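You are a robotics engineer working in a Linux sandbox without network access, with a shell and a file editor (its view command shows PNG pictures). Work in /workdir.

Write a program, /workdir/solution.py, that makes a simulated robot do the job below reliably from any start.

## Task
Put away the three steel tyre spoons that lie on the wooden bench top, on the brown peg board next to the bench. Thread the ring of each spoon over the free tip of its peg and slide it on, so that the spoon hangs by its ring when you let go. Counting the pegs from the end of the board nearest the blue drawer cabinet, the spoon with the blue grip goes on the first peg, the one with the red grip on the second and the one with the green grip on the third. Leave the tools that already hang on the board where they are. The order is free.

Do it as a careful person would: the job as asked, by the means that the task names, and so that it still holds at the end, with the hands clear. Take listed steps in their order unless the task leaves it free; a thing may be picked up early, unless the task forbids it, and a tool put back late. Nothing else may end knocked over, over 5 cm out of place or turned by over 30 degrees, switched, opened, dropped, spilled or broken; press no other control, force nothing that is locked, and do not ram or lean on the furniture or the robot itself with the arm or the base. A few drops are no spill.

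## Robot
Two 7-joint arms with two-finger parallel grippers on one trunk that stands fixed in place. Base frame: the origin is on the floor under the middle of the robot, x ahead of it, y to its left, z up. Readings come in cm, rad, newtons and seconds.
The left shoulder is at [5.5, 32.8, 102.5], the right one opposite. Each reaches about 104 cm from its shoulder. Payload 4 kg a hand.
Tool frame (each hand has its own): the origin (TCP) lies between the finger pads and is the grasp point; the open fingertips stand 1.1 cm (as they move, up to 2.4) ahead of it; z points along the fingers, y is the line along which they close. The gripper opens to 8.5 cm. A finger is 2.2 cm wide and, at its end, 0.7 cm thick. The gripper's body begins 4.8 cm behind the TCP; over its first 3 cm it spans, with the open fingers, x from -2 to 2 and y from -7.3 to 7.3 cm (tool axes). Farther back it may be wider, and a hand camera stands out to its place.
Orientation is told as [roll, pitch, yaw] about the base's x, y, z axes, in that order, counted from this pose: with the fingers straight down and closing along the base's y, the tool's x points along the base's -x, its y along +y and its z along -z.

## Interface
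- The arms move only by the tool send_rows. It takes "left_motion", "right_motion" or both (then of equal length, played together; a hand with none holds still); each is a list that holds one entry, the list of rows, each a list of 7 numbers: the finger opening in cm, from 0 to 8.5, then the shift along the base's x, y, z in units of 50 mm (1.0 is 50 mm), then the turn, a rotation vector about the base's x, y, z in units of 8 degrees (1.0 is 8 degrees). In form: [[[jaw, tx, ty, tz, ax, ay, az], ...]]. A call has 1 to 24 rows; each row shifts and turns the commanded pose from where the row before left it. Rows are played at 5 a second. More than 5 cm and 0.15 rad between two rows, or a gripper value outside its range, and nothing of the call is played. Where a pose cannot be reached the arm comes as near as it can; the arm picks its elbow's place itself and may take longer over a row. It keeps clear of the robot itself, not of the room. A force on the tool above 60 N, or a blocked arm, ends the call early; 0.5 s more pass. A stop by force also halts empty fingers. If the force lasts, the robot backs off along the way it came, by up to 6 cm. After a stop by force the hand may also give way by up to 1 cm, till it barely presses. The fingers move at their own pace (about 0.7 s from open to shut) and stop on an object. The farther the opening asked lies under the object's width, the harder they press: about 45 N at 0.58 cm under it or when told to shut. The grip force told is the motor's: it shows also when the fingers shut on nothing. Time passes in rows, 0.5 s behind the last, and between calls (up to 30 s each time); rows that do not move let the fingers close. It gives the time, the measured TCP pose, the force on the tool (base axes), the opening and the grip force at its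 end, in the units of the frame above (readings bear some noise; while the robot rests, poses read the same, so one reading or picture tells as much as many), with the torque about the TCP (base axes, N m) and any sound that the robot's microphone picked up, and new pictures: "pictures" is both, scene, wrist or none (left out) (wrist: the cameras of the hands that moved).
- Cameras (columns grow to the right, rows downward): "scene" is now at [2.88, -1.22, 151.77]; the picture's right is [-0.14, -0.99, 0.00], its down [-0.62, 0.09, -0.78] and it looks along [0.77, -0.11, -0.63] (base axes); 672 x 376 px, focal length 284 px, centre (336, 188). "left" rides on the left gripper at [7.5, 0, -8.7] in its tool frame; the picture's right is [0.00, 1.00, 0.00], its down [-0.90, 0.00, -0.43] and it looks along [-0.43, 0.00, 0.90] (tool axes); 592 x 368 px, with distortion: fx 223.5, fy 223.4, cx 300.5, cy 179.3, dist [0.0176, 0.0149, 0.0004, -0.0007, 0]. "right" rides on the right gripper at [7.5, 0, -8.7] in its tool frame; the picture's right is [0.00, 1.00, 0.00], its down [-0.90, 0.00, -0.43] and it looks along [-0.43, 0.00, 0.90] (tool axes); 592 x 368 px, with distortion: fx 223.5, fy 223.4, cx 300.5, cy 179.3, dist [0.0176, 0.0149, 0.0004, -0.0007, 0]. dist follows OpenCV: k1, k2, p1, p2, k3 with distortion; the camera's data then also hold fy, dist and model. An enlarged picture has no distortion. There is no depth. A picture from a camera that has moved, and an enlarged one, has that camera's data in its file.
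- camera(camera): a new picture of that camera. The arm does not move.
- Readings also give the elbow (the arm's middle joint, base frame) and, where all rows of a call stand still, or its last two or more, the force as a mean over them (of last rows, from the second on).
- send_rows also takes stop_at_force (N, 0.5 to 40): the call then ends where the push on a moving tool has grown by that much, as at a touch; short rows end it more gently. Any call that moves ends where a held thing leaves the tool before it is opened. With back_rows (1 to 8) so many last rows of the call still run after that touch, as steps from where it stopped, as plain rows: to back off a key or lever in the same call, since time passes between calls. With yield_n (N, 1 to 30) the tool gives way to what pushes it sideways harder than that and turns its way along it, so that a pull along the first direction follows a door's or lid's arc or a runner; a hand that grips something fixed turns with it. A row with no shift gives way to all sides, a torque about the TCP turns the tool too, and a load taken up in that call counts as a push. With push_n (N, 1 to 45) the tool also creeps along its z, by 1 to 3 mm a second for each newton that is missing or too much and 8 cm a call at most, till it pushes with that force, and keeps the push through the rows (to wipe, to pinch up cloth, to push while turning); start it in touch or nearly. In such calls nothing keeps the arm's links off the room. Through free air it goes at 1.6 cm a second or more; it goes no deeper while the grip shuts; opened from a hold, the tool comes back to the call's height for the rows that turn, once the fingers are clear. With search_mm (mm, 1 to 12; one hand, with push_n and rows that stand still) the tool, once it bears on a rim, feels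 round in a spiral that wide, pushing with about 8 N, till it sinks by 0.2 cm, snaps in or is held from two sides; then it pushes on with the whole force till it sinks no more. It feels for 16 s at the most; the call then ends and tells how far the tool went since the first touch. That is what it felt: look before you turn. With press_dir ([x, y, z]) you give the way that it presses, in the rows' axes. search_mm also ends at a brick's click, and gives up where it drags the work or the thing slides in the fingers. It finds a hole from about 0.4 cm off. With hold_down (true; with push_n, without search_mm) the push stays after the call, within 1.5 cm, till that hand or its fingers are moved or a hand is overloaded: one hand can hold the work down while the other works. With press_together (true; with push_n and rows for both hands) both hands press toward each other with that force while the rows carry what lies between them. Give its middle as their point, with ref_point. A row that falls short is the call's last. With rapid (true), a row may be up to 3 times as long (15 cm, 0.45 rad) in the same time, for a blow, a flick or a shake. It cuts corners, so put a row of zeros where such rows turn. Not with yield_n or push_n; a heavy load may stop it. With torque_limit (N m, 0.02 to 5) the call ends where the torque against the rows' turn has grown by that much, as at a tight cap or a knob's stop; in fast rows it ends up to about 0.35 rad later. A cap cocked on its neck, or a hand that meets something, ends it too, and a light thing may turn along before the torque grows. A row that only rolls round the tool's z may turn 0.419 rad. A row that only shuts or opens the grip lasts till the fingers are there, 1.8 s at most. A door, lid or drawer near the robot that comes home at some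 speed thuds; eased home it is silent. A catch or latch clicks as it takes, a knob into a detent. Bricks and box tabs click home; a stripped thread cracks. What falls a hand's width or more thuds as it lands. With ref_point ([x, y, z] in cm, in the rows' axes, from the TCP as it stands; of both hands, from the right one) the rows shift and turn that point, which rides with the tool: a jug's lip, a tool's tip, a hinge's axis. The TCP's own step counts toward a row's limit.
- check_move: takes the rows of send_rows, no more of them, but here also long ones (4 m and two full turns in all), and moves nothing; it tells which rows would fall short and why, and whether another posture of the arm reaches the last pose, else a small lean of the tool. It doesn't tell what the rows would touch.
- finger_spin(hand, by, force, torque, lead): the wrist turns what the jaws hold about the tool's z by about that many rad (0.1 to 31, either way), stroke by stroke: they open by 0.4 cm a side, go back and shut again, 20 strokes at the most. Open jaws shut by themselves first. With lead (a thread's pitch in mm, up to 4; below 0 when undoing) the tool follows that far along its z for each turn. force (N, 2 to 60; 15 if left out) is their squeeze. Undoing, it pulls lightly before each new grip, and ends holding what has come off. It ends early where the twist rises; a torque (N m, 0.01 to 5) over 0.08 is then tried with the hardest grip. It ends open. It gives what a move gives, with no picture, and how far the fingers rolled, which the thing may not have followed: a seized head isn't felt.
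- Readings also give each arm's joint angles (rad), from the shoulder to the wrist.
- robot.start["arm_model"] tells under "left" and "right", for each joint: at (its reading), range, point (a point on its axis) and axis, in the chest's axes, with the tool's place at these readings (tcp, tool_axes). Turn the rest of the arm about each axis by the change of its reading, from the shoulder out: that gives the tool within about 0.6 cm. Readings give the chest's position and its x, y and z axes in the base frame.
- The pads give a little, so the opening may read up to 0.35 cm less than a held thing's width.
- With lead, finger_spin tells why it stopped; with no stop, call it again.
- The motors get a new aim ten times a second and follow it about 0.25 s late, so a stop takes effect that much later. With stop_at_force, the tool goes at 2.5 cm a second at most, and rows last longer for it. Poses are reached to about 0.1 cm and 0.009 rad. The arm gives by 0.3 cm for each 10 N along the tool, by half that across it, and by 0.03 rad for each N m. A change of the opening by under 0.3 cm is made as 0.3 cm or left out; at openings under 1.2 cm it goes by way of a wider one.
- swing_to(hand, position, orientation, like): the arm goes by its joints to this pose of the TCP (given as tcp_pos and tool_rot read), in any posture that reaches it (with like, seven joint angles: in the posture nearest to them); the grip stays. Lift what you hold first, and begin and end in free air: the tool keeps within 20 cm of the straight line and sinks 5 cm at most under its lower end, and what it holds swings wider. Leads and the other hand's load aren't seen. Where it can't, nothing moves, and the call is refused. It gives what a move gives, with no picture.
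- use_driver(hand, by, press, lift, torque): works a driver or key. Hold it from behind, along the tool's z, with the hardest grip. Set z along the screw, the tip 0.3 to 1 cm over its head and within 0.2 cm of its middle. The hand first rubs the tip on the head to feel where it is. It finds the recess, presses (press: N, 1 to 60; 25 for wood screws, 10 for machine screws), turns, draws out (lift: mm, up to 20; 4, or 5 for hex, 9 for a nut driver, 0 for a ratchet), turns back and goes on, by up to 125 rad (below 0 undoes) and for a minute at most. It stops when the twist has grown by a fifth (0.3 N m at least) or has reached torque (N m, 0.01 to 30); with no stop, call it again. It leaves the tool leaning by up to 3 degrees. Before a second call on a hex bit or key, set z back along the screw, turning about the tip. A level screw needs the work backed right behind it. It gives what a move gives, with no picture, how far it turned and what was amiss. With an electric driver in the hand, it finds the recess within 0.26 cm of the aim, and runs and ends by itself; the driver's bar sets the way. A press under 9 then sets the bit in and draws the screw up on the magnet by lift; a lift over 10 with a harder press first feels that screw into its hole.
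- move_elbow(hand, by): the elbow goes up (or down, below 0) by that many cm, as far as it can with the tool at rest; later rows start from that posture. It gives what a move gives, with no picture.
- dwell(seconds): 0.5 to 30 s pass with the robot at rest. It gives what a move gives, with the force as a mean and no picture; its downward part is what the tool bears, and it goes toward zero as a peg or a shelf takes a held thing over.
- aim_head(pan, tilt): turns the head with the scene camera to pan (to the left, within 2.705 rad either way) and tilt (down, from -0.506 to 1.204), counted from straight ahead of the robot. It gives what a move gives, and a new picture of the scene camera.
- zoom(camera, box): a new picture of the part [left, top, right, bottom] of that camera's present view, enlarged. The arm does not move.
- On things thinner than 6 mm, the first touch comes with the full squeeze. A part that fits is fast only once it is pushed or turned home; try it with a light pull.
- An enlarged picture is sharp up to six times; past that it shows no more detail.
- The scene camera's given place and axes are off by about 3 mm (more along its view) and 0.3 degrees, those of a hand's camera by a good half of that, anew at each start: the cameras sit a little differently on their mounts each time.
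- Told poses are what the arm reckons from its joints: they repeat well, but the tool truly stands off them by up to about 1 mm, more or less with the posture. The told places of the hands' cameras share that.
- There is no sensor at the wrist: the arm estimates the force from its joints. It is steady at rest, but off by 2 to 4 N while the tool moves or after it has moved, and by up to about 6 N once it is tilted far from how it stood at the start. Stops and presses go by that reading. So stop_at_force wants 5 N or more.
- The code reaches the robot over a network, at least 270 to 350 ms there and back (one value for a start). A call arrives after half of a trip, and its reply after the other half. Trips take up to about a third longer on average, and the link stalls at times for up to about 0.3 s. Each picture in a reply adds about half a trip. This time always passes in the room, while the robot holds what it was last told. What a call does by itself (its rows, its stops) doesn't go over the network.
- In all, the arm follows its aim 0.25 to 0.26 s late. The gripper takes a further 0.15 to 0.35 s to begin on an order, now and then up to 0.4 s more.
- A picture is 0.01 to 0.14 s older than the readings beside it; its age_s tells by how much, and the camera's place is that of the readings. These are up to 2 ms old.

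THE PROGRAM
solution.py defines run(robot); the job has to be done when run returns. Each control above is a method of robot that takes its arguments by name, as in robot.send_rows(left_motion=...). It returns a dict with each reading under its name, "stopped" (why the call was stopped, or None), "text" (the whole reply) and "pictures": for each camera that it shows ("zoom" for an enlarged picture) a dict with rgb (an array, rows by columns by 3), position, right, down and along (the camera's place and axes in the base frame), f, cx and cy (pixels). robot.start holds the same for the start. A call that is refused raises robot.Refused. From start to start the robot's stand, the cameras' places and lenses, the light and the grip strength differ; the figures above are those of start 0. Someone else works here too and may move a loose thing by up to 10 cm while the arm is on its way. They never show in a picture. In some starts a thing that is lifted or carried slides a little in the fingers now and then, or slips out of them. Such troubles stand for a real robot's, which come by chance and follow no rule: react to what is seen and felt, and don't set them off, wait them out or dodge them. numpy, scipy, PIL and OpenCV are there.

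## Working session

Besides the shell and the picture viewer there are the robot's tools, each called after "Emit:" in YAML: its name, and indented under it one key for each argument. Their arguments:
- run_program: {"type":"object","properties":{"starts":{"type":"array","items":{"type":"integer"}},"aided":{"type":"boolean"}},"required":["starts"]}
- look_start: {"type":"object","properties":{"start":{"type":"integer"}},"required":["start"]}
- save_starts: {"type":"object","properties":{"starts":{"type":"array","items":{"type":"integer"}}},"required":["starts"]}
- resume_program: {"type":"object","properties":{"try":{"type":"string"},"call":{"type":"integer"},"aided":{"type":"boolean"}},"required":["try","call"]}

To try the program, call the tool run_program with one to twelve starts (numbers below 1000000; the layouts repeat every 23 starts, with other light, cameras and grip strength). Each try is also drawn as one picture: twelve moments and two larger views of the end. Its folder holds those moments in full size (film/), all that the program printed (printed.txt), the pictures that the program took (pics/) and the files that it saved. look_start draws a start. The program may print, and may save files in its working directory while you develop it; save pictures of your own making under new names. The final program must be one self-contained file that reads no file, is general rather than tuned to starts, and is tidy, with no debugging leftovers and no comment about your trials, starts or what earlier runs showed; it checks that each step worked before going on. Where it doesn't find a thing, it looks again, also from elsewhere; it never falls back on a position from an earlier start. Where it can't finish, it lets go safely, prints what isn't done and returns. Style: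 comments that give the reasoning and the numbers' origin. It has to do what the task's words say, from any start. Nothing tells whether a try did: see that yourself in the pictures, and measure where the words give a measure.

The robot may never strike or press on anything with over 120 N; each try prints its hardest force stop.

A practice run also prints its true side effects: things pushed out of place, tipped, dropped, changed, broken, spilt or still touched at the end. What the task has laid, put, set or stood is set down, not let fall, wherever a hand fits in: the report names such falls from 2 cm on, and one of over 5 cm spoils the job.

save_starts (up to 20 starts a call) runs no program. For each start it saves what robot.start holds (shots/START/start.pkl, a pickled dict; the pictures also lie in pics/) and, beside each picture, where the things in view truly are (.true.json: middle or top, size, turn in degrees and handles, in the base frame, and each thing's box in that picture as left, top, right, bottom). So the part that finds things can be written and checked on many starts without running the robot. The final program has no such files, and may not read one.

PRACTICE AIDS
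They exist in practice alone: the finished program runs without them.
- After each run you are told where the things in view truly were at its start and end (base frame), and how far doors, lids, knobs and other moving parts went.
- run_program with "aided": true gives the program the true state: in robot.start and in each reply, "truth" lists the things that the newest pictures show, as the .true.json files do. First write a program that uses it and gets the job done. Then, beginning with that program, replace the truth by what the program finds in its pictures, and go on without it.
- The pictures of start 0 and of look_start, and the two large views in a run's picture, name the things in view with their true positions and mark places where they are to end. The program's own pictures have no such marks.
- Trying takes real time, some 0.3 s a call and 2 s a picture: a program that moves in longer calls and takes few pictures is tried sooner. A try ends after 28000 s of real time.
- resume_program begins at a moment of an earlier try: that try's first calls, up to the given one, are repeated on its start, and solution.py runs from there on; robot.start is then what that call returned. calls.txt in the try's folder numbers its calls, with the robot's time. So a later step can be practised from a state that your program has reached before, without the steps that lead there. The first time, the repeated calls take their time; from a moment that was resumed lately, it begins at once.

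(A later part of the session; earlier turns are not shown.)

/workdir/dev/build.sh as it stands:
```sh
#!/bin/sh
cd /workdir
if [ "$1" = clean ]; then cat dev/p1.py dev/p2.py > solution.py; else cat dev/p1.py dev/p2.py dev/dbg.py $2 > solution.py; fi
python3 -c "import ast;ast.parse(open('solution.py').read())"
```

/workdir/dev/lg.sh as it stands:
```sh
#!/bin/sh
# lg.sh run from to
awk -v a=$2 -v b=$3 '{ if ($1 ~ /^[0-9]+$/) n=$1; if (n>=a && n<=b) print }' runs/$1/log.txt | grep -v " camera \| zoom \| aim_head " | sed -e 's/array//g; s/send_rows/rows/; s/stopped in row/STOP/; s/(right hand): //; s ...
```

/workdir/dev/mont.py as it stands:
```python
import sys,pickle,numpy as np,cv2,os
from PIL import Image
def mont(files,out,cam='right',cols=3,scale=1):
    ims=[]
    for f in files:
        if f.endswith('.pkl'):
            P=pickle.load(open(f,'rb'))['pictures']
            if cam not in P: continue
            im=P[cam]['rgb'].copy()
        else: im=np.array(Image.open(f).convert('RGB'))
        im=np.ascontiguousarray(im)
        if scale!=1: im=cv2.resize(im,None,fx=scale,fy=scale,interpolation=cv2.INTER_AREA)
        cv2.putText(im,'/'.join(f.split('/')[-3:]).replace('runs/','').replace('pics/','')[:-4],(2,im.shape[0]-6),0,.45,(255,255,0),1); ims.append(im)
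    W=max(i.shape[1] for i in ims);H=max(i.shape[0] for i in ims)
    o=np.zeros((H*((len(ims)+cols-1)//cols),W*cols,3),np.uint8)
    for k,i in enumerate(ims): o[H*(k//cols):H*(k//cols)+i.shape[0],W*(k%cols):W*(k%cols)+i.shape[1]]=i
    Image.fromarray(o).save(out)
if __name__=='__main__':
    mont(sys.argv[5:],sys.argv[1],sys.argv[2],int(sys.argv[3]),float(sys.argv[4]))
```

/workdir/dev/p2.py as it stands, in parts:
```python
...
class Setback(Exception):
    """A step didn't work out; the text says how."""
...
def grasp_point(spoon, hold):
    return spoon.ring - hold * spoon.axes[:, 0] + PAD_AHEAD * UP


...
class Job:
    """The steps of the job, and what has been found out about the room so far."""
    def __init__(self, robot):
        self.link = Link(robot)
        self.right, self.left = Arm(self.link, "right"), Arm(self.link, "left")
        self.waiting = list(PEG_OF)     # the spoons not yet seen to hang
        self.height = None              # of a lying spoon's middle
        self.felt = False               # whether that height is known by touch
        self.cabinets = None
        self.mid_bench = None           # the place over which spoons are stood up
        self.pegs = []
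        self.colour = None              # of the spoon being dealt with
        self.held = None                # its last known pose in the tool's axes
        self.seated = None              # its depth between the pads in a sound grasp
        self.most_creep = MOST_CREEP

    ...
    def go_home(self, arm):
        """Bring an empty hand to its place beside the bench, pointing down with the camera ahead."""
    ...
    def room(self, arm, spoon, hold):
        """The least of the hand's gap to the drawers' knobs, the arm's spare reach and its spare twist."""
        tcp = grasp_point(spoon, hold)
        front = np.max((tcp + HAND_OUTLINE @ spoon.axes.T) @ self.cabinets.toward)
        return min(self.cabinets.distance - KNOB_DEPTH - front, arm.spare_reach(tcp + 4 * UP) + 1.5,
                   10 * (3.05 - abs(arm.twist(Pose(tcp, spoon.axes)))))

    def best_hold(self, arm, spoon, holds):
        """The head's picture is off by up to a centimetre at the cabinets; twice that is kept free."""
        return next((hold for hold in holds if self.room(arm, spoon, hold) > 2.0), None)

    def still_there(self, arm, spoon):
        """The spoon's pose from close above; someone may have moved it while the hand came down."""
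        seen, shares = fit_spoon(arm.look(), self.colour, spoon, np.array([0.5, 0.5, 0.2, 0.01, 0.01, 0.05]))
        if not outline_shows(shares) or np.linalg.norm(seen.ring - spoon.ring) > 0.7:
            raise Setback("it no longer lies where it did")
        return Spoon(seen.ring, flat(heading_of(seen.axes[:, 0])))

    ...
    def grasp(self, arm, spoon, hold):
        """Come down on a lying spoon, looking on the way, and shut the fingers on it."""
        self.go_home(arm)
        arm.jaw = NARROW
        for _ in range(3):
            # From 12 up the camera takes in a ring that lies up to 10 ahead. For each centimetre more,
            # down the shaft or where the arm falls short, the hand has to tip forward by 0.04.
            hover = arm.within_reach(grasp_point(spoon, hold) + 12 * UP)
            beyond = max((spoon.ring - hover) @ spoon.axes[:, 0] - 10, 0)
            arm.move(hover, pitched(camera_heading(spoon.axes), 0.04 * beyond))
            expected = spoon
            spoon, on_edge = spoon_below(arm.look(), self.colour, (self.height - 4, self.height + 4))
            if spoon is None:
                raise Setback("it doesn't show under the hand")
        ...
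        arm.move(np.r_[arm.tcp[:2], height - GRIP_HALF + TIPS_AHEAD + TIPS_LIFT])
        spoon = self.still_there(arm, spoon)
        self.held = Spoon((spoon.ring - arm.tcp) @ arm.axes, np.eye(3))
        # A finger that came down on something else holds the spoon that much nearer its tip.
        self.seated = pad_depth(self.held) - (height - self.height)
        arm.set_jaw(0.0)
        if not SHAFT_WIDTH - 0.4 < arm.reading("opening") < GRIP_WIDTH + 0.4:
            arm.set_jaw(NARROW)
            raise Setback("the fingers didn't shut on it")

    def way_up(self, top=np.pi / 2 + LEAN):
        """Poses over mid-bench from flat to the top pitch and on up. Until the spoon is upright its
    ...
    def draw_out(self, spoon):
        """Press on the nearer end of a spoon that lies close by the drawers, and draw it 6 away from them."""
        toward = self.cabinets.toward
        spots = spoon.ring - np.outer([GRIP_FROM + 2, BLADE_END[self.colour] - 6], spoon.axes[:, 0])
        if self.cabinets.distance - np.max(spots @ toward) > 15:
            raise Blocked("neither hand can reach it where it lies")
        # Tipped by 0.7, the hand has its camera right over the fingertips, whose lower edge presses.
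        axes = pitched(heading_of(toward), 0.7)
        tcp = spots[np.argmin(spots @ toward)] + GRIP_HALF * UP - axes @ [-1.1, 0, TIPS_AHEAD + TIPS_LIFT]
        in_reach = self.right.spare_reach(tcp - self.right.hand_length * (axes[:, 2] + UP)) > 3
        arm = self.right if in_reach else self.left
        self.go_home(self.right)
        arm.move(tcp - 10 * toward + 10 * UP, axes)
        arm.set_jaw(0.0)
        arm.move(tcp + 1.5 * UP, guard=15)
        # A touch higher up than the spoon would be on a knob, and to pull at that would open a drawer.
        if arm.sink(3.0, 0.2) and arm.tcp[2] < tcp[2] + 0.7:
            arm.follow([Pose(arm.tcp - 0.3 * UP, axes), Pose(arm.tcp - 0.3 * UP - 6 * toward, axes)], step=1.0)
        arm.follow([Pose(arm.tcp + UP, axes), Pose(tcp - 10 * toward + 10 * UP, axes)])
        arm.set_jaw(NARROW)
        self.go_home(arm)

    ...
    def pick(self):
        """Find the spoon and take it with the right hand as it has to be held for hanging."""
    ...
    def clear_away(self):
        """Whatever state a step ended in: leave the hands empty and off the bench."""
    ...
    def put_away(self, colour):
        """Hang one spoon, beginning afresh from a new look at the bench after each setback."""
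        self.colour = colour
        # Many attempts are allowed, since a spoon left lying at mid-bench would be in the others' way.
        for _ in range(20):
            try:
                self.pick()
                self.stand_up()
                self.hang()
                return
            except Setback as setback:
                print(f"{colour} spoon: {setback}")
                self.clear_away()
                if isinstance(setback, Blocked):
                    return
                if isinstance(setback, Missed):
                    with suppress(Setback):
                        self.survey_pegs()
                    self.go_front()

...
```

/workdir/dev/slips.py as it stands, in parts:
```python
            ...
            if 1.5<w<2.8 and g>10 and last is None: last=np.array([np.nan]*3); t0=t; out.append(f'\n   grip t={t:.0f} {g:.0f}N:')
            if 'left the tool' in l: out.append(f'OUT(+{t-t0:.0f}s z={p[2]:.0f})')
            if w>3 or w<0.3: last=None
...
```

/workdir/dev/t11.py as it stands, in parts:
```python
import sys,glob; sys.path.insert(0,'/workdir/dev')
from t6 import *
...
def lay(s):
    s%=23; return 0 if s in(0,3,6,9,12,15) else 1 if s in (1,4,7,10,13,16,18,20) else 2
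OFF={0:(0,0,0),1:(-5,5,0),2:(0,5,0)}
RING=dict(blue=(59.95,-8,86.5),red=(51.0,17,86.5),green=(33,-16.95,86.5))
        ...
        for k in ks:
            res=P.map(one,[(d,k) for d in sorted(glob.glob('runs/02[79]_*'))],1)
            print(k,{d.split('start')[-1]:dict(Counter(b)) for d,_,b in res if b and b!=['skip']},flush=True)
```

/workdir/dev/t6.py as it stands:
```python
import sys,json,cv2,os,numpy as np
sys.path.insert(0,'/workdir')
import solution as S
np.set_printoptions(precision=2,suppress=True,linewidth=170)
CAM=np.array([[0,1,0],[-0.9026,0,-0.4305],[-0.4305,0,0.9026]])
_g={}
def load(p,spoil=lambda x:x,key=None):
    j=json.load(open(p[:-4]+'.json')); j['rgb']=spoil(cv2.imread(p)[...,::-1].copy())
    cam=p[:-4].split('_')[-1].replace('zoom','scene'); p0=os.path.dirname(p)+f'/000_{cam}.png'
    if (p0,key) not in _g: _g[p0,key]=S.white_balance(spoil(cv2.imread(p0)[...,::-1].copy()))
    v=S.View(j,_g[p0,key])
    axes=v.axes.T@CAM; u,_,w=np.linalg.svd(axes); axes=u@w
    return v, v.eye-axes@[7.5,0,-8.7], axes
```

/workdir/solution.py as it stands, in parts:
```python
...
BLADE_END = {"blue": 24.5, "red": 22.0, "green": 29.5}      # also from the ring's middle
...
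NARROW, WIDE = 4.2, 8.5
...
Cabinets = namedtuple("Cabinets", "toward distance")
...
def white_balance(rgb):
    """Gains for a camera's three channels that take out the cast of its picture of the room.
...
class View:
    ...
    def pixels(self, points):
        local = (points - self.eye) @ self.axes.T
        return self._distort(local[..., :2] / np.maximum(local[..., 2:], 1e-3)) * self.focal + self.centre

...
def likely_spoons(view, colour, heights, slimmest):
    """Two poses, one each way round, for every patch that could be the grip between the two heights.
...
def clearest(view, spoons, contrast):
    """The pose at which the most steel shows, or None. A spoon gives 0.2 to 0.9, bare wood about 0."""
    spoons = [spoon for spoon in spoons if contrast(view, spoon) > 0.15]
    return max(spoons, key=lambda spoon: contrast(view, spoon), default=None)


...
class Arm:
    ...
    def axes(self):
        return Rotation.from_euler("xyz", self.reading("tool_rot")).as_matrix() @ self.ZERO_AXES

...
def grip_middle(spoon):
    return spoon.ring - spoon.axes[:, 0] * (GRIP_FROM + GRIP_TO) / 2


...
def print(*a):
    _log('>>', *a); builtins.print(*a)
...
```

Emit:
run_program:
  starts: [0,1,2]

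```text
start 0: the program ran to its end; ended at 853 s after 390 calls; force stops 0; side effects: none; picture: runs/036_start0/film.png
truly, at the start (base frame, cm): kart tyre spoon middle [33.0, -3.1, 86.5], turned 0.0 degrees; third peg top [80.9, -59.1, 138.3], turned -90.0 degrees; kart tyre spoon middle [40.9, 17.0, 86.5], turned 90.0 degrees; second peg top [80.9, -50.5, 138.3], turned -90.0 degrees; kart tyre spoon middle [48.6, -8.0, 86.5], turned 90.0 degrees; first peg top [80.9, -41.9, 138.3], turned -90.0 degrees; shop rag middle [40.8, 35.2, 86.1], its own corners [[50.7, 24.8, 86.1], [51.3, 44.5, 86.1], [31.4, 45.2, 86.1], [30.8, 25.5, 86.1]], 100% lying open; black valve cap drawer middle [75.3, 40.0, 114.5], slid to 0.0 (shut 0.0, open 14.0); green valve cap drawer middle [75.3, 26.5, 114.5], slid to 0.0 (shut 0.0, open 14.0); seventy millimetre extension drawer middle [75.3, 40.0, 106.0], slid to -0.0 (shut 0.0, open 14.0); snap-in stem drawer middle [75.3, 26.5, 106.0], slid to 0.0 (shut 0.0, open 14.0); chrome bolt drawer middle [75.3, 40.0, 97.5], slid to 0.0 (shut 0.0, open 14.0); black bolt drawer middle [75.3, 26.5, 97.5], slid to 0.0 (shut 0.0, open 14.0); fifty millimetre extension drawer middle [75.3, -14.0, 114.5], slid to -0.0 (shut 0.0, open 14.0); silver valve cap drawer middle [75.3, 13.0, 114.5], slid to 0.0 (shut 0.0, open 14.0); black nut drawer middle [75.3, -14.0, 106.0], slid to 0.0 (shut 0.0, open 14.0)
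truly, at the end (base frame, cm): kart tyre spoon middle [81.2, -59.1, 123.4], turned 90.0 degrees; third peg top [80.9, -59.1, 138.3], turned -90.0 degrees; kart tyre spoon middle [81.0, -50.5, 127.1], turned 91.0 degrees; second peg top [80.9, -50.5, 138.3], turned -90.0 degrees; kart tyre spoon middle [81.1, -41.9, 125.9], turned 90.0 degrees; first peg top [80.9, -41.9, 138.3], turned -90.0 degrees; shop rag middle [40.5, 35.1, 86.1], its own corners [[50.5, 24.8, 86.1], [51.0, 44.5, 86.1], [31.1, 45.1, 86.1], [30.7, 25.5, 86.1]], 100% lying open; hub ring middle [38.0, 74.7, 86.5], turned -90.0 degrees; fifty millimetre extension drawer middle [75.3, -14.0, 114.5], slid to -0.0 (shut 0.0, open 14.0); hub nut spanner middle [81.5, -67.7, 122.3], turned -90.0 degrees; black nut drawer middle [75.3, -14.0, 106.0], slid to 0.0 (shut 0.0, open 14.0)
truly, parts that move: black valve cap drawer slides from 0 (shut) to 140 (open) mm: 0 at the start, 0 to 0 on the way, 0 at the end; green valve cap drawer slides from 0 (shut) to 140 (open) mm: 0 at the start, 0 to 0 on the way, 0 at the end; seventy millimetre extension drawer slides from 0 (shut) to 140 (open) mm: -0 at the start, -0 to -0 on the way, -0 at the end; snap-in stem drawer slides from 0 (shut) to 140 (open) mm: 0 at the start, 0 to 0 on the way, 0 at the end; chrome bolt drawer slides from 0 (shut) to 140 (open) mm: 0 at the start, 0 to 0 on the way, 0 at the end; black bolt drawer slides from 0 (shut) to 140 (open) mm: 0 at the start, 0 to 0 on the way, 0 at the end; fifty millimetre extension drawer slides from 0 (shut) to 140 (open) mm: -0 at the start, -0 to -0 on the way, -0 at the end; silver valve cap drawer slides from 0 (shut) to 140 (open) mm: 0 at the start, 0 to 0 on the way, 0 at the end
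red spoon: PROBE ring [44. -7.] hd -86 t 95
red spoon: PROBE ring [ 48. -20.] hd -70 t 133
red spoon: PROBE ring [58. 23.] hd 60 t 172
red spoon: PROBE ring [45. -5.] hd -86 t 252
blue spoon: PROBE ring [24. 37.] hd 126 t 363
blue spoon: PROBE ring [31. 12.] hd -140 t 404
blue spoon: PROBE ring [ 40. -15.] hd -110 t 462
blue spoon: PROBE ring [27. 27.] hd 123 t 511
green spoon: PROBE ring [22.  5.] hd -150 t 631
green spoon: PROBE ring [24. 22.] hd 169 t 682
green spoon: PROBE ring [21. 20.] hd 148 t 726
green spoon: PROBE ring [22. 35.] hd 132 t 768
The blue spoon hangs on peg 1.
The red spoon hangs on peg 2.
The green spoon hangs on peg 3.

start 1: the program ran to its end; ended at 934 s after 447 calls; force stops 0; side effects: none; picture: runs/036_start1/film.png
truly, at the start (base frame, cm): kart tyre spoon middle [28.0, 1.9, 86.5], turned 0.0 degrees; kart tyre spoon middle [35.9, 22.0, 86.5], turned 90.0 degrees; second peg top [75.9, -45.5, 138.3], turned -90.0 degrees; kart tyre spoon middle [43.6, -3.0, 86.5], turned 90.0 degrees; first peg top [75.9, -36.9, 138.3], turned -90.0 degrees; shop rag middle [35.8, 40.2, 86.1], its own corners [[45.7, 29.8, 86.1], [46.3, 49.5, 86.1], [26.4, 50.2, 86.1], [25.8, 30.5, 86.1]], 100% lying open; green valve cap drawer middle [70.3, 31.5, 114.5], slid to 0.0 (shut 0.0, open 14.0); snap-in stem drawer middle [70.3, 31.5, 106.0], slid to 0.0 (shut 0.0, open 14.0); black valve cap drawer middle [70.3, 45.0, 114.5], slid to 0.0 (shut 0.0, open 14.0); seventy millimetre extension drawer middle [70.3, 45.0, 106.0], slid to 0.0 (shut 0.0, open 14.0); black bolt drawer middle [70.3, 31.5, 97.5], slid to 0.0 (shut 0.0, open 14.0); silver valve cap drawer middle [70.3, 18.0, 114.5], slid to 0.0 (shut 0.0, open 14.0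); clamp-in stem drawer middle [70.3, 18.0, 106.0], slid to 0.0 (shut 0.0, open 14.0); wheel bolt middle [69.8, 45.4, 97.8], turned -90.0 degrees; chrome bolt drawer middle [70.3, 45.0, 97.5], slid to 0.0 (shut 0.0, open 14.0); wheel stud middle [69.9, 17.1, 98.1], turned -83.0 degrees
truly, at the end (base frame, cm): kart tyre spoon middle [76.3, -54.1, 123.4], turned 90.0 degrees; third peg top [75.9, -54.1, 138.3], turned -90.0 degrees; kart tyre spoon middle [76.1, -45.5, 127.1], turned 90.0 degrees; second peg top [75.9, -45.5, 138.3], turned -90.0 degrees; kart tyre spoon middle [76.2, -36.9, 125.9], turned 90.0 degrees; first peg top [75.9, -36.9, 138.3], turned -90.0 degrees; shop rag middle [35.8, 40.2, 86.1], its own corners [[45.7, 29.8, 86.1], [46.3, 49.5, 86.1], [26.4, 50.2, 86.1], [25.8, 30.5, 86.1]], 100% lying open; hub nut spanner middle [76.5, -62.7, 122.3], turned -90.0 degrees; hub ring middle [33.0, 79.7, 86.5], turned -90.0 degrees; fifty millimetre extension drawer middle [70.3, -9.0, 114.5], slid to -0.0 (shut 0.0, open 14.0); black valve cap drawer middle [70.3, 45.0, 114.5], slid to 0.0 (shut 0.0, open 14.0)
truly, parts that move: green valve cap drawer slides from 0 (shut) to 140 (open) mm: 0 at the start, 0 to 0 on the way, 0 at the end; snap-in stem drawer slides from 0 (shut) to 140 (open) mm: 0 at the start, 0 to 0 on the way, 0 at the end; black valve cap drawer slides from 0 (shut) to 140 (open) mm: 0 at the start, 0 to 0 on the way, 0 at the end; seventy millimetre extension drawer slides from 0 (shut) to 140 (open) mm: 0 at the start, 0 to 0 on the way, 0 at the end; black bolt drawer slides from 0 (shut) to 140 (open) mm: 0 at the start, 0 to 0 on the way, 0 at the end; silver valve cap drawer slides from 0 (shut) to 140 (open) mm: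 0 at the start, 0 to 0 on the way, 0 at the end; clamp-in stem drawer slides from 0 (shut) to 140 (open) mm: 0 at the start, 0 to 0 on the way, 0 at the end; chrome bolt drawer slides from 0 (shut) to 140 (open) mm: 0 at the start, 0 to 0 on the way, 0 at the end
red spoon: PROBE ring [23.  6.] hd -154 t 95
red spoon: PROBE ring [52.  3.] hd -38 t 148
red spoon: it no longer lies where it did
red spoon: PROBE ring [23. 13.] hd 177 t 246
red spoon: PROBE ring [47. -4.] hd -56 t 295
red spoon: it sits too near the fingertips
blue spoon: PROBE ring [ 52. -10.] hd -61 t 456
blue spoon: PROBE ring [17. 11.] hd 159 t 497
blue spoon: PROBE ring [19. 32.] hd 136 t 539
blue spoon: PROBE ring [24. -2.] hd -140 t 578
green spoon: PROBE ring [ 43. -13.] hd -81 t 733
green spoon: PROBE ring [ 30. -11.] hd -100 t 770
green spoon: PROBE ring [40.  0.] hd -100 t 808
green spoon: PROBE ring [ 28. -13.] hd -103 t 848
The blue spoon hangs on peg 1.
The red spoon hangs on peg 2.
The green spoon hangs on peg 3.

start 2: the program ran to its end; ended at 1083 s after 506 calls; force stops 0; side effects: none; picture: runs/036_start2/film.png
truly, at the start (base frame, cm): kart tyre spoon middle [33.0, 1.9, 86.5], turned 0.0 degrees; third peg top [80.9, -54.1, 138.3], turned -90.0 degrees; kart tyre spoon middle [40.9, 22.0, 86.5], turned 90.0 degrees; second peg top [80.9, -45.5, 138.3], turned -90.0 degrees; kart tyre spoon middle [48.6, -3.0, 86.5], turned 90.0 degrees; first peg top [80.9, -36.9, 138.3], turned -90.0 degrees; shop rag middle [40.8, 40.2, 86.1], its own corners [[50.7, 29.8, 86.1], [51.3, 49.5, 86.1], [31.4, 50.2, 86.1], [30.8, 30.5, 86.1]], 100% lying open; green valve cap drawer middle [75.3, 31.5, 114.5], slid to 0.0 (shut 0.0, open 14.0); snap-in stem drawer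 middle [75.3, 31.5, 106.0], slid to 0.0 (shut 0.0, open 14.0); black valve cap drawer middle [75.3, 45.0, 114.5], slid to 0.0 (shut 0.0, open 14.0); seventy millimetre extension drawer middle [75.3, 45.0, 106.0], slid to 0.0 (shut 0.0, open 14.0); black bolt drawer middle [75.3, 31.5, 97.5], slid to 0.0 (shut 0.0, open 14.0); silver valve cap drawer middle [75.3, 18.0, 114.5], slid to 0.0 (shut 0.0, open 14.0); clamp-in stem drawer middle [75.3, 18.0, 106.0], slid to 0.0 (shut 0.0, open 14.0); chrome bolt drawer middle [75.3, 45.0, 97.5], slid to 0.0 (shut 0.0, open 14.0); spare stud drawer middle [75.3, 18.0, 97.5], slid to 0.0 (shut 0.0, open 14.0)
truly, at the end (base frame, cm): kart tyre spoon middle [81.2, -54.1, 123.4], turned 92.0 degrees; third peg top [80.9, -54.1, 138.3], turned -90.0 degrees; kart tyre spoon middle [81.1, -45.5, 127.1], turned 90.0 degrees; second peg top [80.9, -45.5, 138.3], turned -90.0 degrees; kart tyre spoon middle [81.1, -36.9, 125.9], turned 90.0 degrees; first peg top [80.9, -36.9, 138.3], turned -90.0 degrees; shop rag middle [40.8, 40.2, 86.1], its own corners [[50.7, 29.8, 86.1], [51.3, 49.5, 86.1], [31.4, 50.2, 86.1], [30.8, 30.5, 86.1]], 100% lying open; hub nut spanner middle [81.5, -62.7, 122.3], turned -90.0 degrees; hub ring middle [38.0, 79.7, 86.5], turned -90.0 degrees; fifty millimetre extension drawer middle [75.3, -9.0, 114.5], slid to 0.0 (shut 0.0, open 14.0)
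truly, parts that move: green valve cap drawer slides from 0 (shut) to 140 (open) mm: 0 at the start, 0 to 0 on the way, 0 at the end; snap-in stem drawer slides from 0 (shut) to 140 (open) mm: 0 at the start, 0 to 0 on the way, 0 at the end; black valve cap drawer slides from 0 (shut) to 140 (open) mm: 0 at the start, 0 to 0 on the way, 0 at the end; seventy millimetre extension drawer slides from 0 (shut) to 140 (open) mm: 0 at the start, 0 to 0 on the way, 0 at the end; black bolt drawer slides from 0 (shut) to 140 (open) mm: 0 at the start, 0 to 0 on the way, 0 at the end; silver valve cap drawer slides from 0 (shut) to 140 (open) mm: 0 at the start, 0 to 0 on the way, 0 at the end; clamp-in stem drawer slides from 0 (shut) to 140 (open) mm: 0 at the start, 0 to 0 on the way, 0 at the end; chrome bolt drawer slides from 0 (shut) to 140 (open) mm: 0 at the start, 0 to 0 on the way, 0 at the end
red spoon: it no longer lies where it did
red spoon: PROBE ring [24. 20.] hd 126 t 115
red spoon: the fingertips didn't meet the bench beside it
red spoon: the fingertips didn't meet the bench beside it
red spoon: the fingertips didn't meet the bench beside it
red spoon: the fingertips didn't meet the bench beside it
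red spoon: the fingertips didn't meet the bench beside it
red spoon: the fingertips didn't meet the bench beside it
red spoon: the fingertips didn't meet the bench beside it
red spoon: the fingertips didn't meet the bench beside it
red spoon: the fingertips didn't meet the bench beside it
red spoon: the fingertips didn't meet the bench beside it
red spoon: the fingertips didn't meet the bench beside it
red spoon: the fingertips didn't meet the bench beside it
red spoon: PROBE ring [41. 34.] hd 82 t 453
red spoon: PROBE ring [ 50. -16.] hd -87 t 496
red spoon: PROBE ring [50. 25.] hd 61 t 535
blue spoon: PROBE ring [40. 23.] hd 91 t 640
blue spoon: PROBE ring [ 41. -18.] hd -86 t 682
blue spoon: PROBE ring [ 41. -21.] hd -113 t 718
blue spoon: PROBE ring [47.  3.] hd -77 t 757
green spoon: PROBE ring [26. 20.] hd 141 t 869
green spoon: PROBE ring [49. 29.] hd 75 t 913
green spoon: PROBE ring [26. 17.] hd 119 t 953
green spoon: PROBE ring [18.  0.] hd -151 t 993
The blue spoon hangs on peg 1.
The red spoon hangs on peg 2.
The green spoon hangs on peg 3.
```

```bash
cd /workdir && dev/build.sh clean; dev/lg.sh 036_start2 52 72 130; cd runs/036_start2; python3 ../../dev/mont.py /tmp/a.png right 2 1 $(ls 0[5-6]*.pkl | sed -n 3,7p)
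```

```text
52 rows r 111.2 [28.91, 13.74, 89.2] F [1.3, -1.1, 0.1] w 2.4 22.9 q [ 0.75 0.73 -0.64 1.45 0.46 1.11 0.73] 
53 rows r 113.4 [28.9, 13.75, 88.69] F [-0.9, -1.9, -2.0] w 2.4 22.8 q [ 0.76 0.74 -0.63 1.46 0.47 1.1 0.72] STOP 7 the force on t
54 rows r 115.2 [28.9, 13.76, 88.74] F [-0.4, -0.4, 0.1] w 4.22 0.2 q [ 0.76 0.74 -0.63 1.46 0.47 1.1 0.72] 
>> red spoon: PROBE ring [24. 20.] hd 126 t 115
55 rows r 116.6 [28.94, 13.77, 92.45] F [1.7, -0.9, -0.8] w 4.22 0.2 q [ 0.75 0.7 -0.65 1.41 0.44 1.19 0.75] 
56 rows r 118.4 [28.87, 13.76, 101.4] F [1.5, -0.4, -0.3] w 4.22 0.1 q [ 0.75 0.62 -0.68 1.23 0.38 1.42 0.81] 
57 rows r 123.3 [40.15, -37.97, 115.09] F [0.4, 0.2, 0.9] w 4.22 0.0 q [-0.17 0.08 -0.02 1.44 0. 1.62 0.14] 
 lying red (([23.4 , 20.03, 86.61]), ([-0.64, 0.77, 0. ]))
 locate ['red'] -> ('ring', ([23.4 , 20.03, 86.61]), 'u', ([-0.64, 0.77, 0. ]))
 best_hold [] -> 8.2
60 rows r 130.3 [28.71, 13.79, 100.45] F [-0.9, -0.3, -0.3] w 4.22 0.0 q [ 0.74 0.63 -0.7 1.25 0.39 1.4 0.86] 
 lying red (([23.74, 20.13, 86.21]), ([-0.63, 0.78, 0. ]))
62 rows r 136.1 [28.91, 13.74, 90.09] F [0.8, -1.4, 1.2] w 4.22 0.0 q [ 0.75 0.72 -0.64 1.44 0.46 1.13 0.77] 
 still_there [] -> ('ring', ([23.83, 20.12, 85.99]), 'u', ([-0.63, 0.78, 0. ]))
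64 rows r 137.9 [29.0, 13.75, 89.1] F [-0.5, -0.6, 0.9] w 4.22 0.0 q [ 0.75 0.74 -0.64 1.45 0.46 1.11 0.78] 
65 rows r 140.0 [29.05, 13.78, 88.74] F [-0.7, -3.1, 0.3] w 4.22 0.0 q [ 0.75 0.74 -0.64 1.47 0.47 1.08 0.78] STOP 6 the force on 
>> red spoon: the fingertips didn't meet the bench beside it
66 rows r 141.4 [29.03, 13.76, 92.45] F [-0.2, -1.1, 0.4] w 4.22 0.0 q [ 0.74 0.7 -0.66 1.4 0.43 1.19 0.81] 
67 rows r 143.1 [29.0, 13.75, 101.48] F [-0.3, 1.2, 1.0] w 4.22 0.0 q [ 0.74 0.62 -0.69 1.22 0.38 1.42 0.86] 
68 rows r 147.9 [40.05, -37.95, 114.9] F [-0.5, 1.1, 0.1] w 4.22 0.1 q [-0.17 0.07 -0.02 1.45 0. 1.61 0.14] 
 lying red (([23.38, 20.01, 86.61]), ([-0.64, 0.77, 0. ]))
 locate ['red'] -> ('ring', ([23.38, 20.01, 86.61]), 'u', ([-0.64, 0.77, 0. ]))
 best_hold [] -> 8.2
71 rows r 155.1 [28.6, 13.76, 100.42] F [0.3, 0.0, 1.3] w 4.22 0.1 q [ 0.75 0.64 -0.7 1.25 0.4 1.4 0.85] 
 lying red (([23.71, 20.11, 86.23]), ([-0.63, 0.77, 0. ]))
```

View /tmp/a.png

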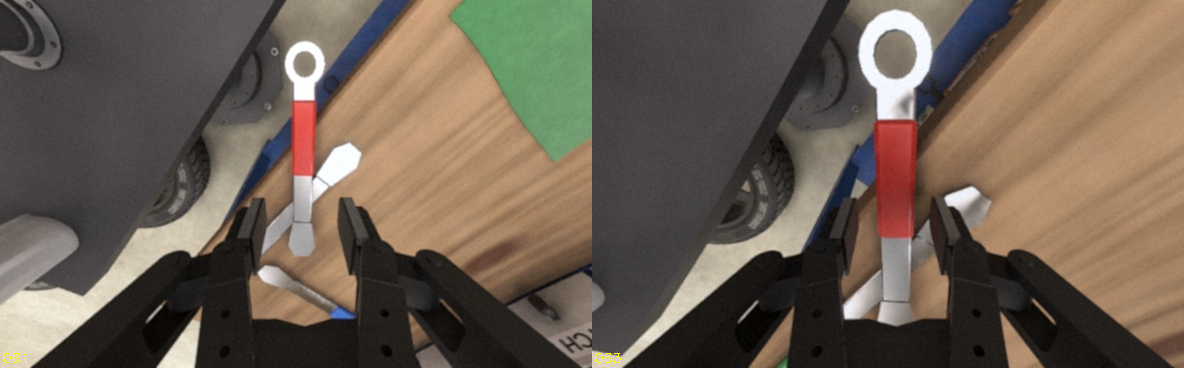

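```bash
cd /workdir && python3 - <<'E'
p='dev/p2.py'; s=open(p).read()
old=s[s.index("    def best_hold("):s.index("    def still_there(")]
new='''    def best_hold(self, arm, spoon, holds):
        """The first hold that has room, or None. Where two grasps have failed, something is in the way."""
        for hold in holds:
            failures = sum(np.linalg.norm(place - grasp_point(spoon, hold)) < 1.0 for place in self.tried_at)
            # The head's picture is off by up to a centimetre at the cabinets; twice that is kept free.
            if failures < 2 and self.room(arm, spoon, hold) > 2.0:
                return hold
        return None

'''
s=s.replace(old,new)
s=s.replace('''        self.held = None                # its last''','''        self.tried_at = []              # where grasps of it were begun since the last one that held
        self.held = None                # its last''')
s=s.replace('''        self.go_home(arm)
        arm.jaw = NARROW
''','''        self.go_home(arm)
        self.tried_at.append(grasp_point(spoon, hold))
        arm.jaw = NARROW
''')
s=s.replace('''            raise Setback("the fingers didn't shut on it")
''','''            raise Setback("the fingers didn't shut on it")
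        self.tried_at = []
''')
s=s.replace('''        self.colour = colour
        # Many''','''        self.colour, self.tried_at = colour, []
        # Many''')
s=s.replace("neither hand can reach it where it lies","neither hand can take it where it lies")
open(p,'w').write(s)
E
python3 - <<'E' > dev/x12.py
import sys; sys.path.insert(0,'/workdir')
import solution as S, cv2
g={c:S.white_balance(cv2.imread(f'/workdir/runs/036_start2/pics/000_{c}.png')[...,::-1].copy()).round(3).tolist() for c in ('scene','left','right')}
print(f'''
def run(robot):
    job = Job(robot); job.right.jaw = NARROW
    job.link.gains = {{k: np.array(v) for k, v in {g}.items()}}
    job.height, job.felt = 86.52, True
    job.cabinets = Cabinets(np.array([1.0, 0, 0]), 68.0); job.mid_bench = np.array([45.0, 9.7, 132.0]); job.colour = 'red'
    for _ in range(14):
        try:
            job.pick(); print('picked'); break
        except Setback as s:
            print(s); job.clear_away()
    job.clear_away()
''')
E
dev/build.sh dbg dev/x12.py
```

```text
(no output)
```

Emit:
resume_program:
  try: "036_start2"
  call: 57

```text
start 2: the program ran to its end; ended at 205 s after 38 calls; force stops 0; side effects: none; picture: runs/037_start2/film.png
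truly, at the start (base frame, cm): kart tyre spoon middle [33.0, 1.9, 86.5], turned 0.0 degrees; third peg top [80.9, -54.1, 138.3], turned -90.0 degrees; kart tyre spoon middle [40.9, 22.0, 86.5], turned 90.0 degrees; second peg top [80.9, -45.5, 138.3], turned -90.0 degrees; kart tyre spoon middle [48.6, -3.0, 86.5], turned 90.0 degrees; first peg top [80.9, -36.9, 138.3], turned -90.0 degrees; shop rag middle [40.8, 40.2, 86.1], its own corners [[50.7, 29.8, 86.1], [51.3, 49.5, 86.1], [31.4, 50.2, 86.1], [30.8, 30.5, 86.1]], 100% lying open; green valve cap drawer middle [75.3, 31.5, 114.5], slid to 0.0 (shut 0.0, open 14.0); snap-in stem drawer middle [75.3, 31.5, 106.0], slid to 0.0 (shut 0.0, open 14.0); black valve cap drawer middle [75.3, 45.0, 114.5], slid to 0.0 (shut 0.0, open 14.0); seventy millimetre extension drawer middle [75.3, 45.0, 106.0], slid to 0.0 (shut 0.0, open 14.0); black bolt drawer middle [75.3, 31.5, 97.5], slid to 0.0 (shut 0.0, open 14.0); silver valve cap drawer middle [75.3, 18.0, 114.5], slid to 0.0 (shut 0.0, open 14.0); clamp-in stem drawer middle [75.3, 18.0, 106.0], slid to 0.0 (shut 0.0, open 14.0); chrome bolt drawer middle [75.3, 45.0, 97.5], slid to 0.0 (shut 0.0, open 14.0); spare stud drawer middle [75.3, 18.0, 97.5], slid to 0.0 (shut 0.0, open 14.0)
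truly, at the end (base frame, cm): kart tyre spoon middle [33.0, 1.8, 86.5], turned 0.0 degrees; kart tyre spoon middle [30.1, 12.2, 86.7], turned -140.0 degrees; kart tyre spoon middle [48.6, -3.0, 86.5], turned 90.0 degrees; shop rag middle [40.8, 40.2, 86.1], its own corners [[50.7, 29.8, 86.1], [51.3, 49.5, 86.1], [31.4, 50.2, 86.1], [30.8, 30.5, 86.1]], 100% lying open; hub ring middle [38.0, 79.7, 86.5], turned -90.0 degrees
truly, parts that move: green valve cap drawer slides from 0 (shut) to 140 (open) mm: 0 at the start, 0 to 0 on the way, 0 at the end; snap-in stem drawer slides from 0 (shut) to 140 (open) mm: 0 at the start, 0 to 0 on the way, 0 at the end; black valve cap drawer slides from 0 (shut) to 140 (open) mm: 0 at the start, 0 to 0 on the way, 0 at the end; seventy millimetre extension drawer slides from 0 (shut) to 140 (open) mm: 0 at the start, 0 to 0 on the way, 0 at the end; black bolt drawer slides from 0 (shut) to 140 (open) mm: 0 at the start, 0 to 0 on the way, 0 at the end; silver valve cap drawer slides from 0 (shut) to 140 (open) mm: 0 at the start, 0 to 0 on the way, 0 at the end; clamp-in stem drawer slides from 0 (shut) to 140 (open) mm: 0 at the start, 0 to 0 on the way, 0 at the end; chrome bolt drawer slides from 0 (shut) to 140 (open) mm: 0 at the start, 0 to 0 on the way, 0 at the end
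the fingertips didn't meet the bench beside it
the fingertips didn't meet the bench beside it
picked
```

```bash
cd /workdir && dev/build.sh clean; cat > dev/t19.py <<'E'
import sys,glob; sys.path.insert(0,'/workdir/dev')
from t6 import *
from t11 import lay,OFF,RING
im=np.full((520,900,3),255,np.uint8); px=lambda p:(int(600-p[1]*10),int(720-p[0]*10))
cv2.rectangle(im,px((67.7,60)),px((27.5,-22)),(180,210,235),-1); cv2.rectangle(im,px((51,45)),px((31,25)),(170,220,170),-1)
n=0
for d in sorted(glob.glob('runs/02[79]_*')+glob.glob('runs/03[34]_*')):
    s=int(d.split('start')[-1]); off=np.array(OFF[lay(s)]); seen=[np.array(r) for r in RING.values()]
    if 'no longer lies' in open(d+'/printed.txt').read() and 'left the tool' not in open(d+'/printed.txt').read(): continue
    for f in sorted(glob.glob(d+'/pics/*zoom.png'))[4:]:
        v=load(f)[0]
        for c,col in (('red',(0,0,220)),('blue',(220,0,0)),('green',(0,140,0))):
            sp=S.clearest(v,S.likely_spoons(v,c,(86.5,86.5),5.5),S.steel_contrast)
            if sp is None or np.linalg.norm(v.pixels(S.grip_middle(sp))-np.array(v.rgb.shape[1::-1])/2)>30: continue
            r=sp.ring-off
            if min(np.linalg.norm(r-o) for o in seen)<1.5: continue
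            seen.append(r); b=r-S.BLADE_END[c]*sp.axes[:,0]; n+=1
            cv2.line(im,px(r),px(b),col,1,16); cv2.circle(im,px(r),8,col,1,16)
            if (r+b)[0]/2<37: cv2.putText(im,str(s),px(r),0,.45,(0,0,0))
print(n); cv2.imwrite('/tmp/a.png',im)
E
python3 dev/t19.py
```

```text
39
```

View /tmp/a.png

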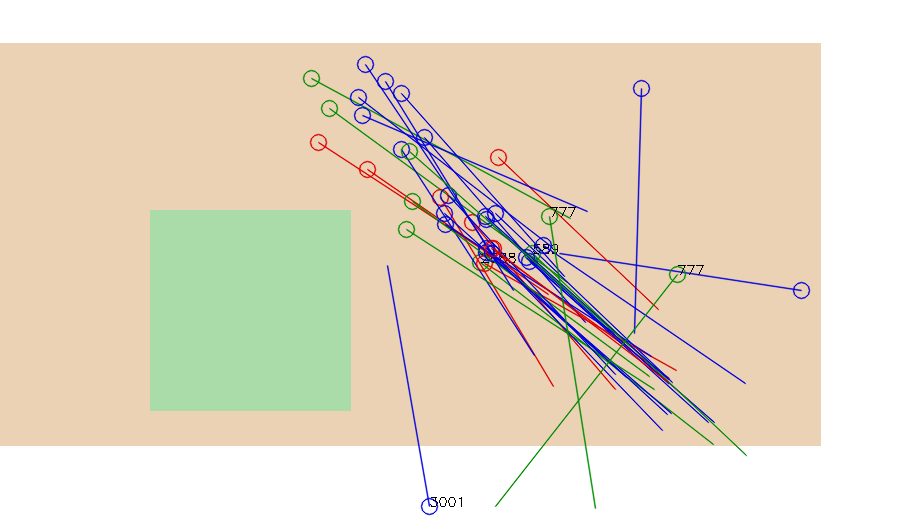

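```bash
cd /workdir && dev/build.sh clean && cp solution.py dev/final_candidate5.py && awk 'length>120{print FILENAME": "FNR}' solution.py; diff dev/final_candidate4.py solution.py | grep '^>' ; md5sum solution.py
```

```text
> def patches(view, colour):
>     """The contours of all patches of that colour, and those of their brighter parts.
> 
>     A grip that overhangs the bench (75 to 140 grey levels of tint) is thus parted from the blue shelf
>     behind it, which has half of that.
>     """
>     coloured, strength = tint(view.log, colour) > TINT_LIMIT[colour], tint(view.rgb, colour)
>     for least in (0, 40, 60, 80):
>         mask = cv2.morphologyEx((coloured & (strength > least)).astype(np.uint8), cv2.MORPH_CLOSE, np.ones((3, 3)))
>         yield from cv2.findContours(mask, cv2.RETR_EXTERNAL, cv2.CHAIN_APPROX_NONE)[0]
> 
> 
>     for contour in patches(view, colour):
>         self.tried_at = []              # where grasps of it were begun since the last one that held
>         """The first hold that has room, or None. Where two grasps have failed, something is in the way."""
>         for hold in holds:
>             failures = sum(np.linalg.norm(place - grasp_point(spoon, hold)) < 1.0 for place in self.tried_at)
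>             # The head's picture is off by up to a centimetre at the cabinets; twice that is kept free.
>             if failures < 2 and self.room(arm, spoon, hold) > 2.0:
>                 return hold
>         return None
>         self.tried_at.append(grasp_point(spoon, hold))
>         # Where the grip overhangs its edge there is nothing to touch, and the height felt before serves.
>         height = arm.tcp[2] - TIPS_AHEAD + GRIP_HALF if touched else self.height
>         if not (touched or self.felt) or height > spoon.ring[2] + 0.9:
>         arm.move(np.r_[arm.tcp[:2], height - GRIP_HALF + TIPS_AHEAD + TIPS_LIFT])
>         self.tried_at = []
>             # It is never raised again, as that would only give it farther to fall.
>             arm.follow([Pose(np.r_[tcp[:2], min(tcp[2], arm.tcp[2])], axes) for tcp, axes in way[::-1]
>                         if pitch_of(axes) < pitch_of(arm.axes) + 0.1])
>             raise Blocked("neither hand can take it where it lies")
>         self.colour, self.tried_at = colour, []
eb84a1bbed1b3189369352d82b1eed04  solution.py
```

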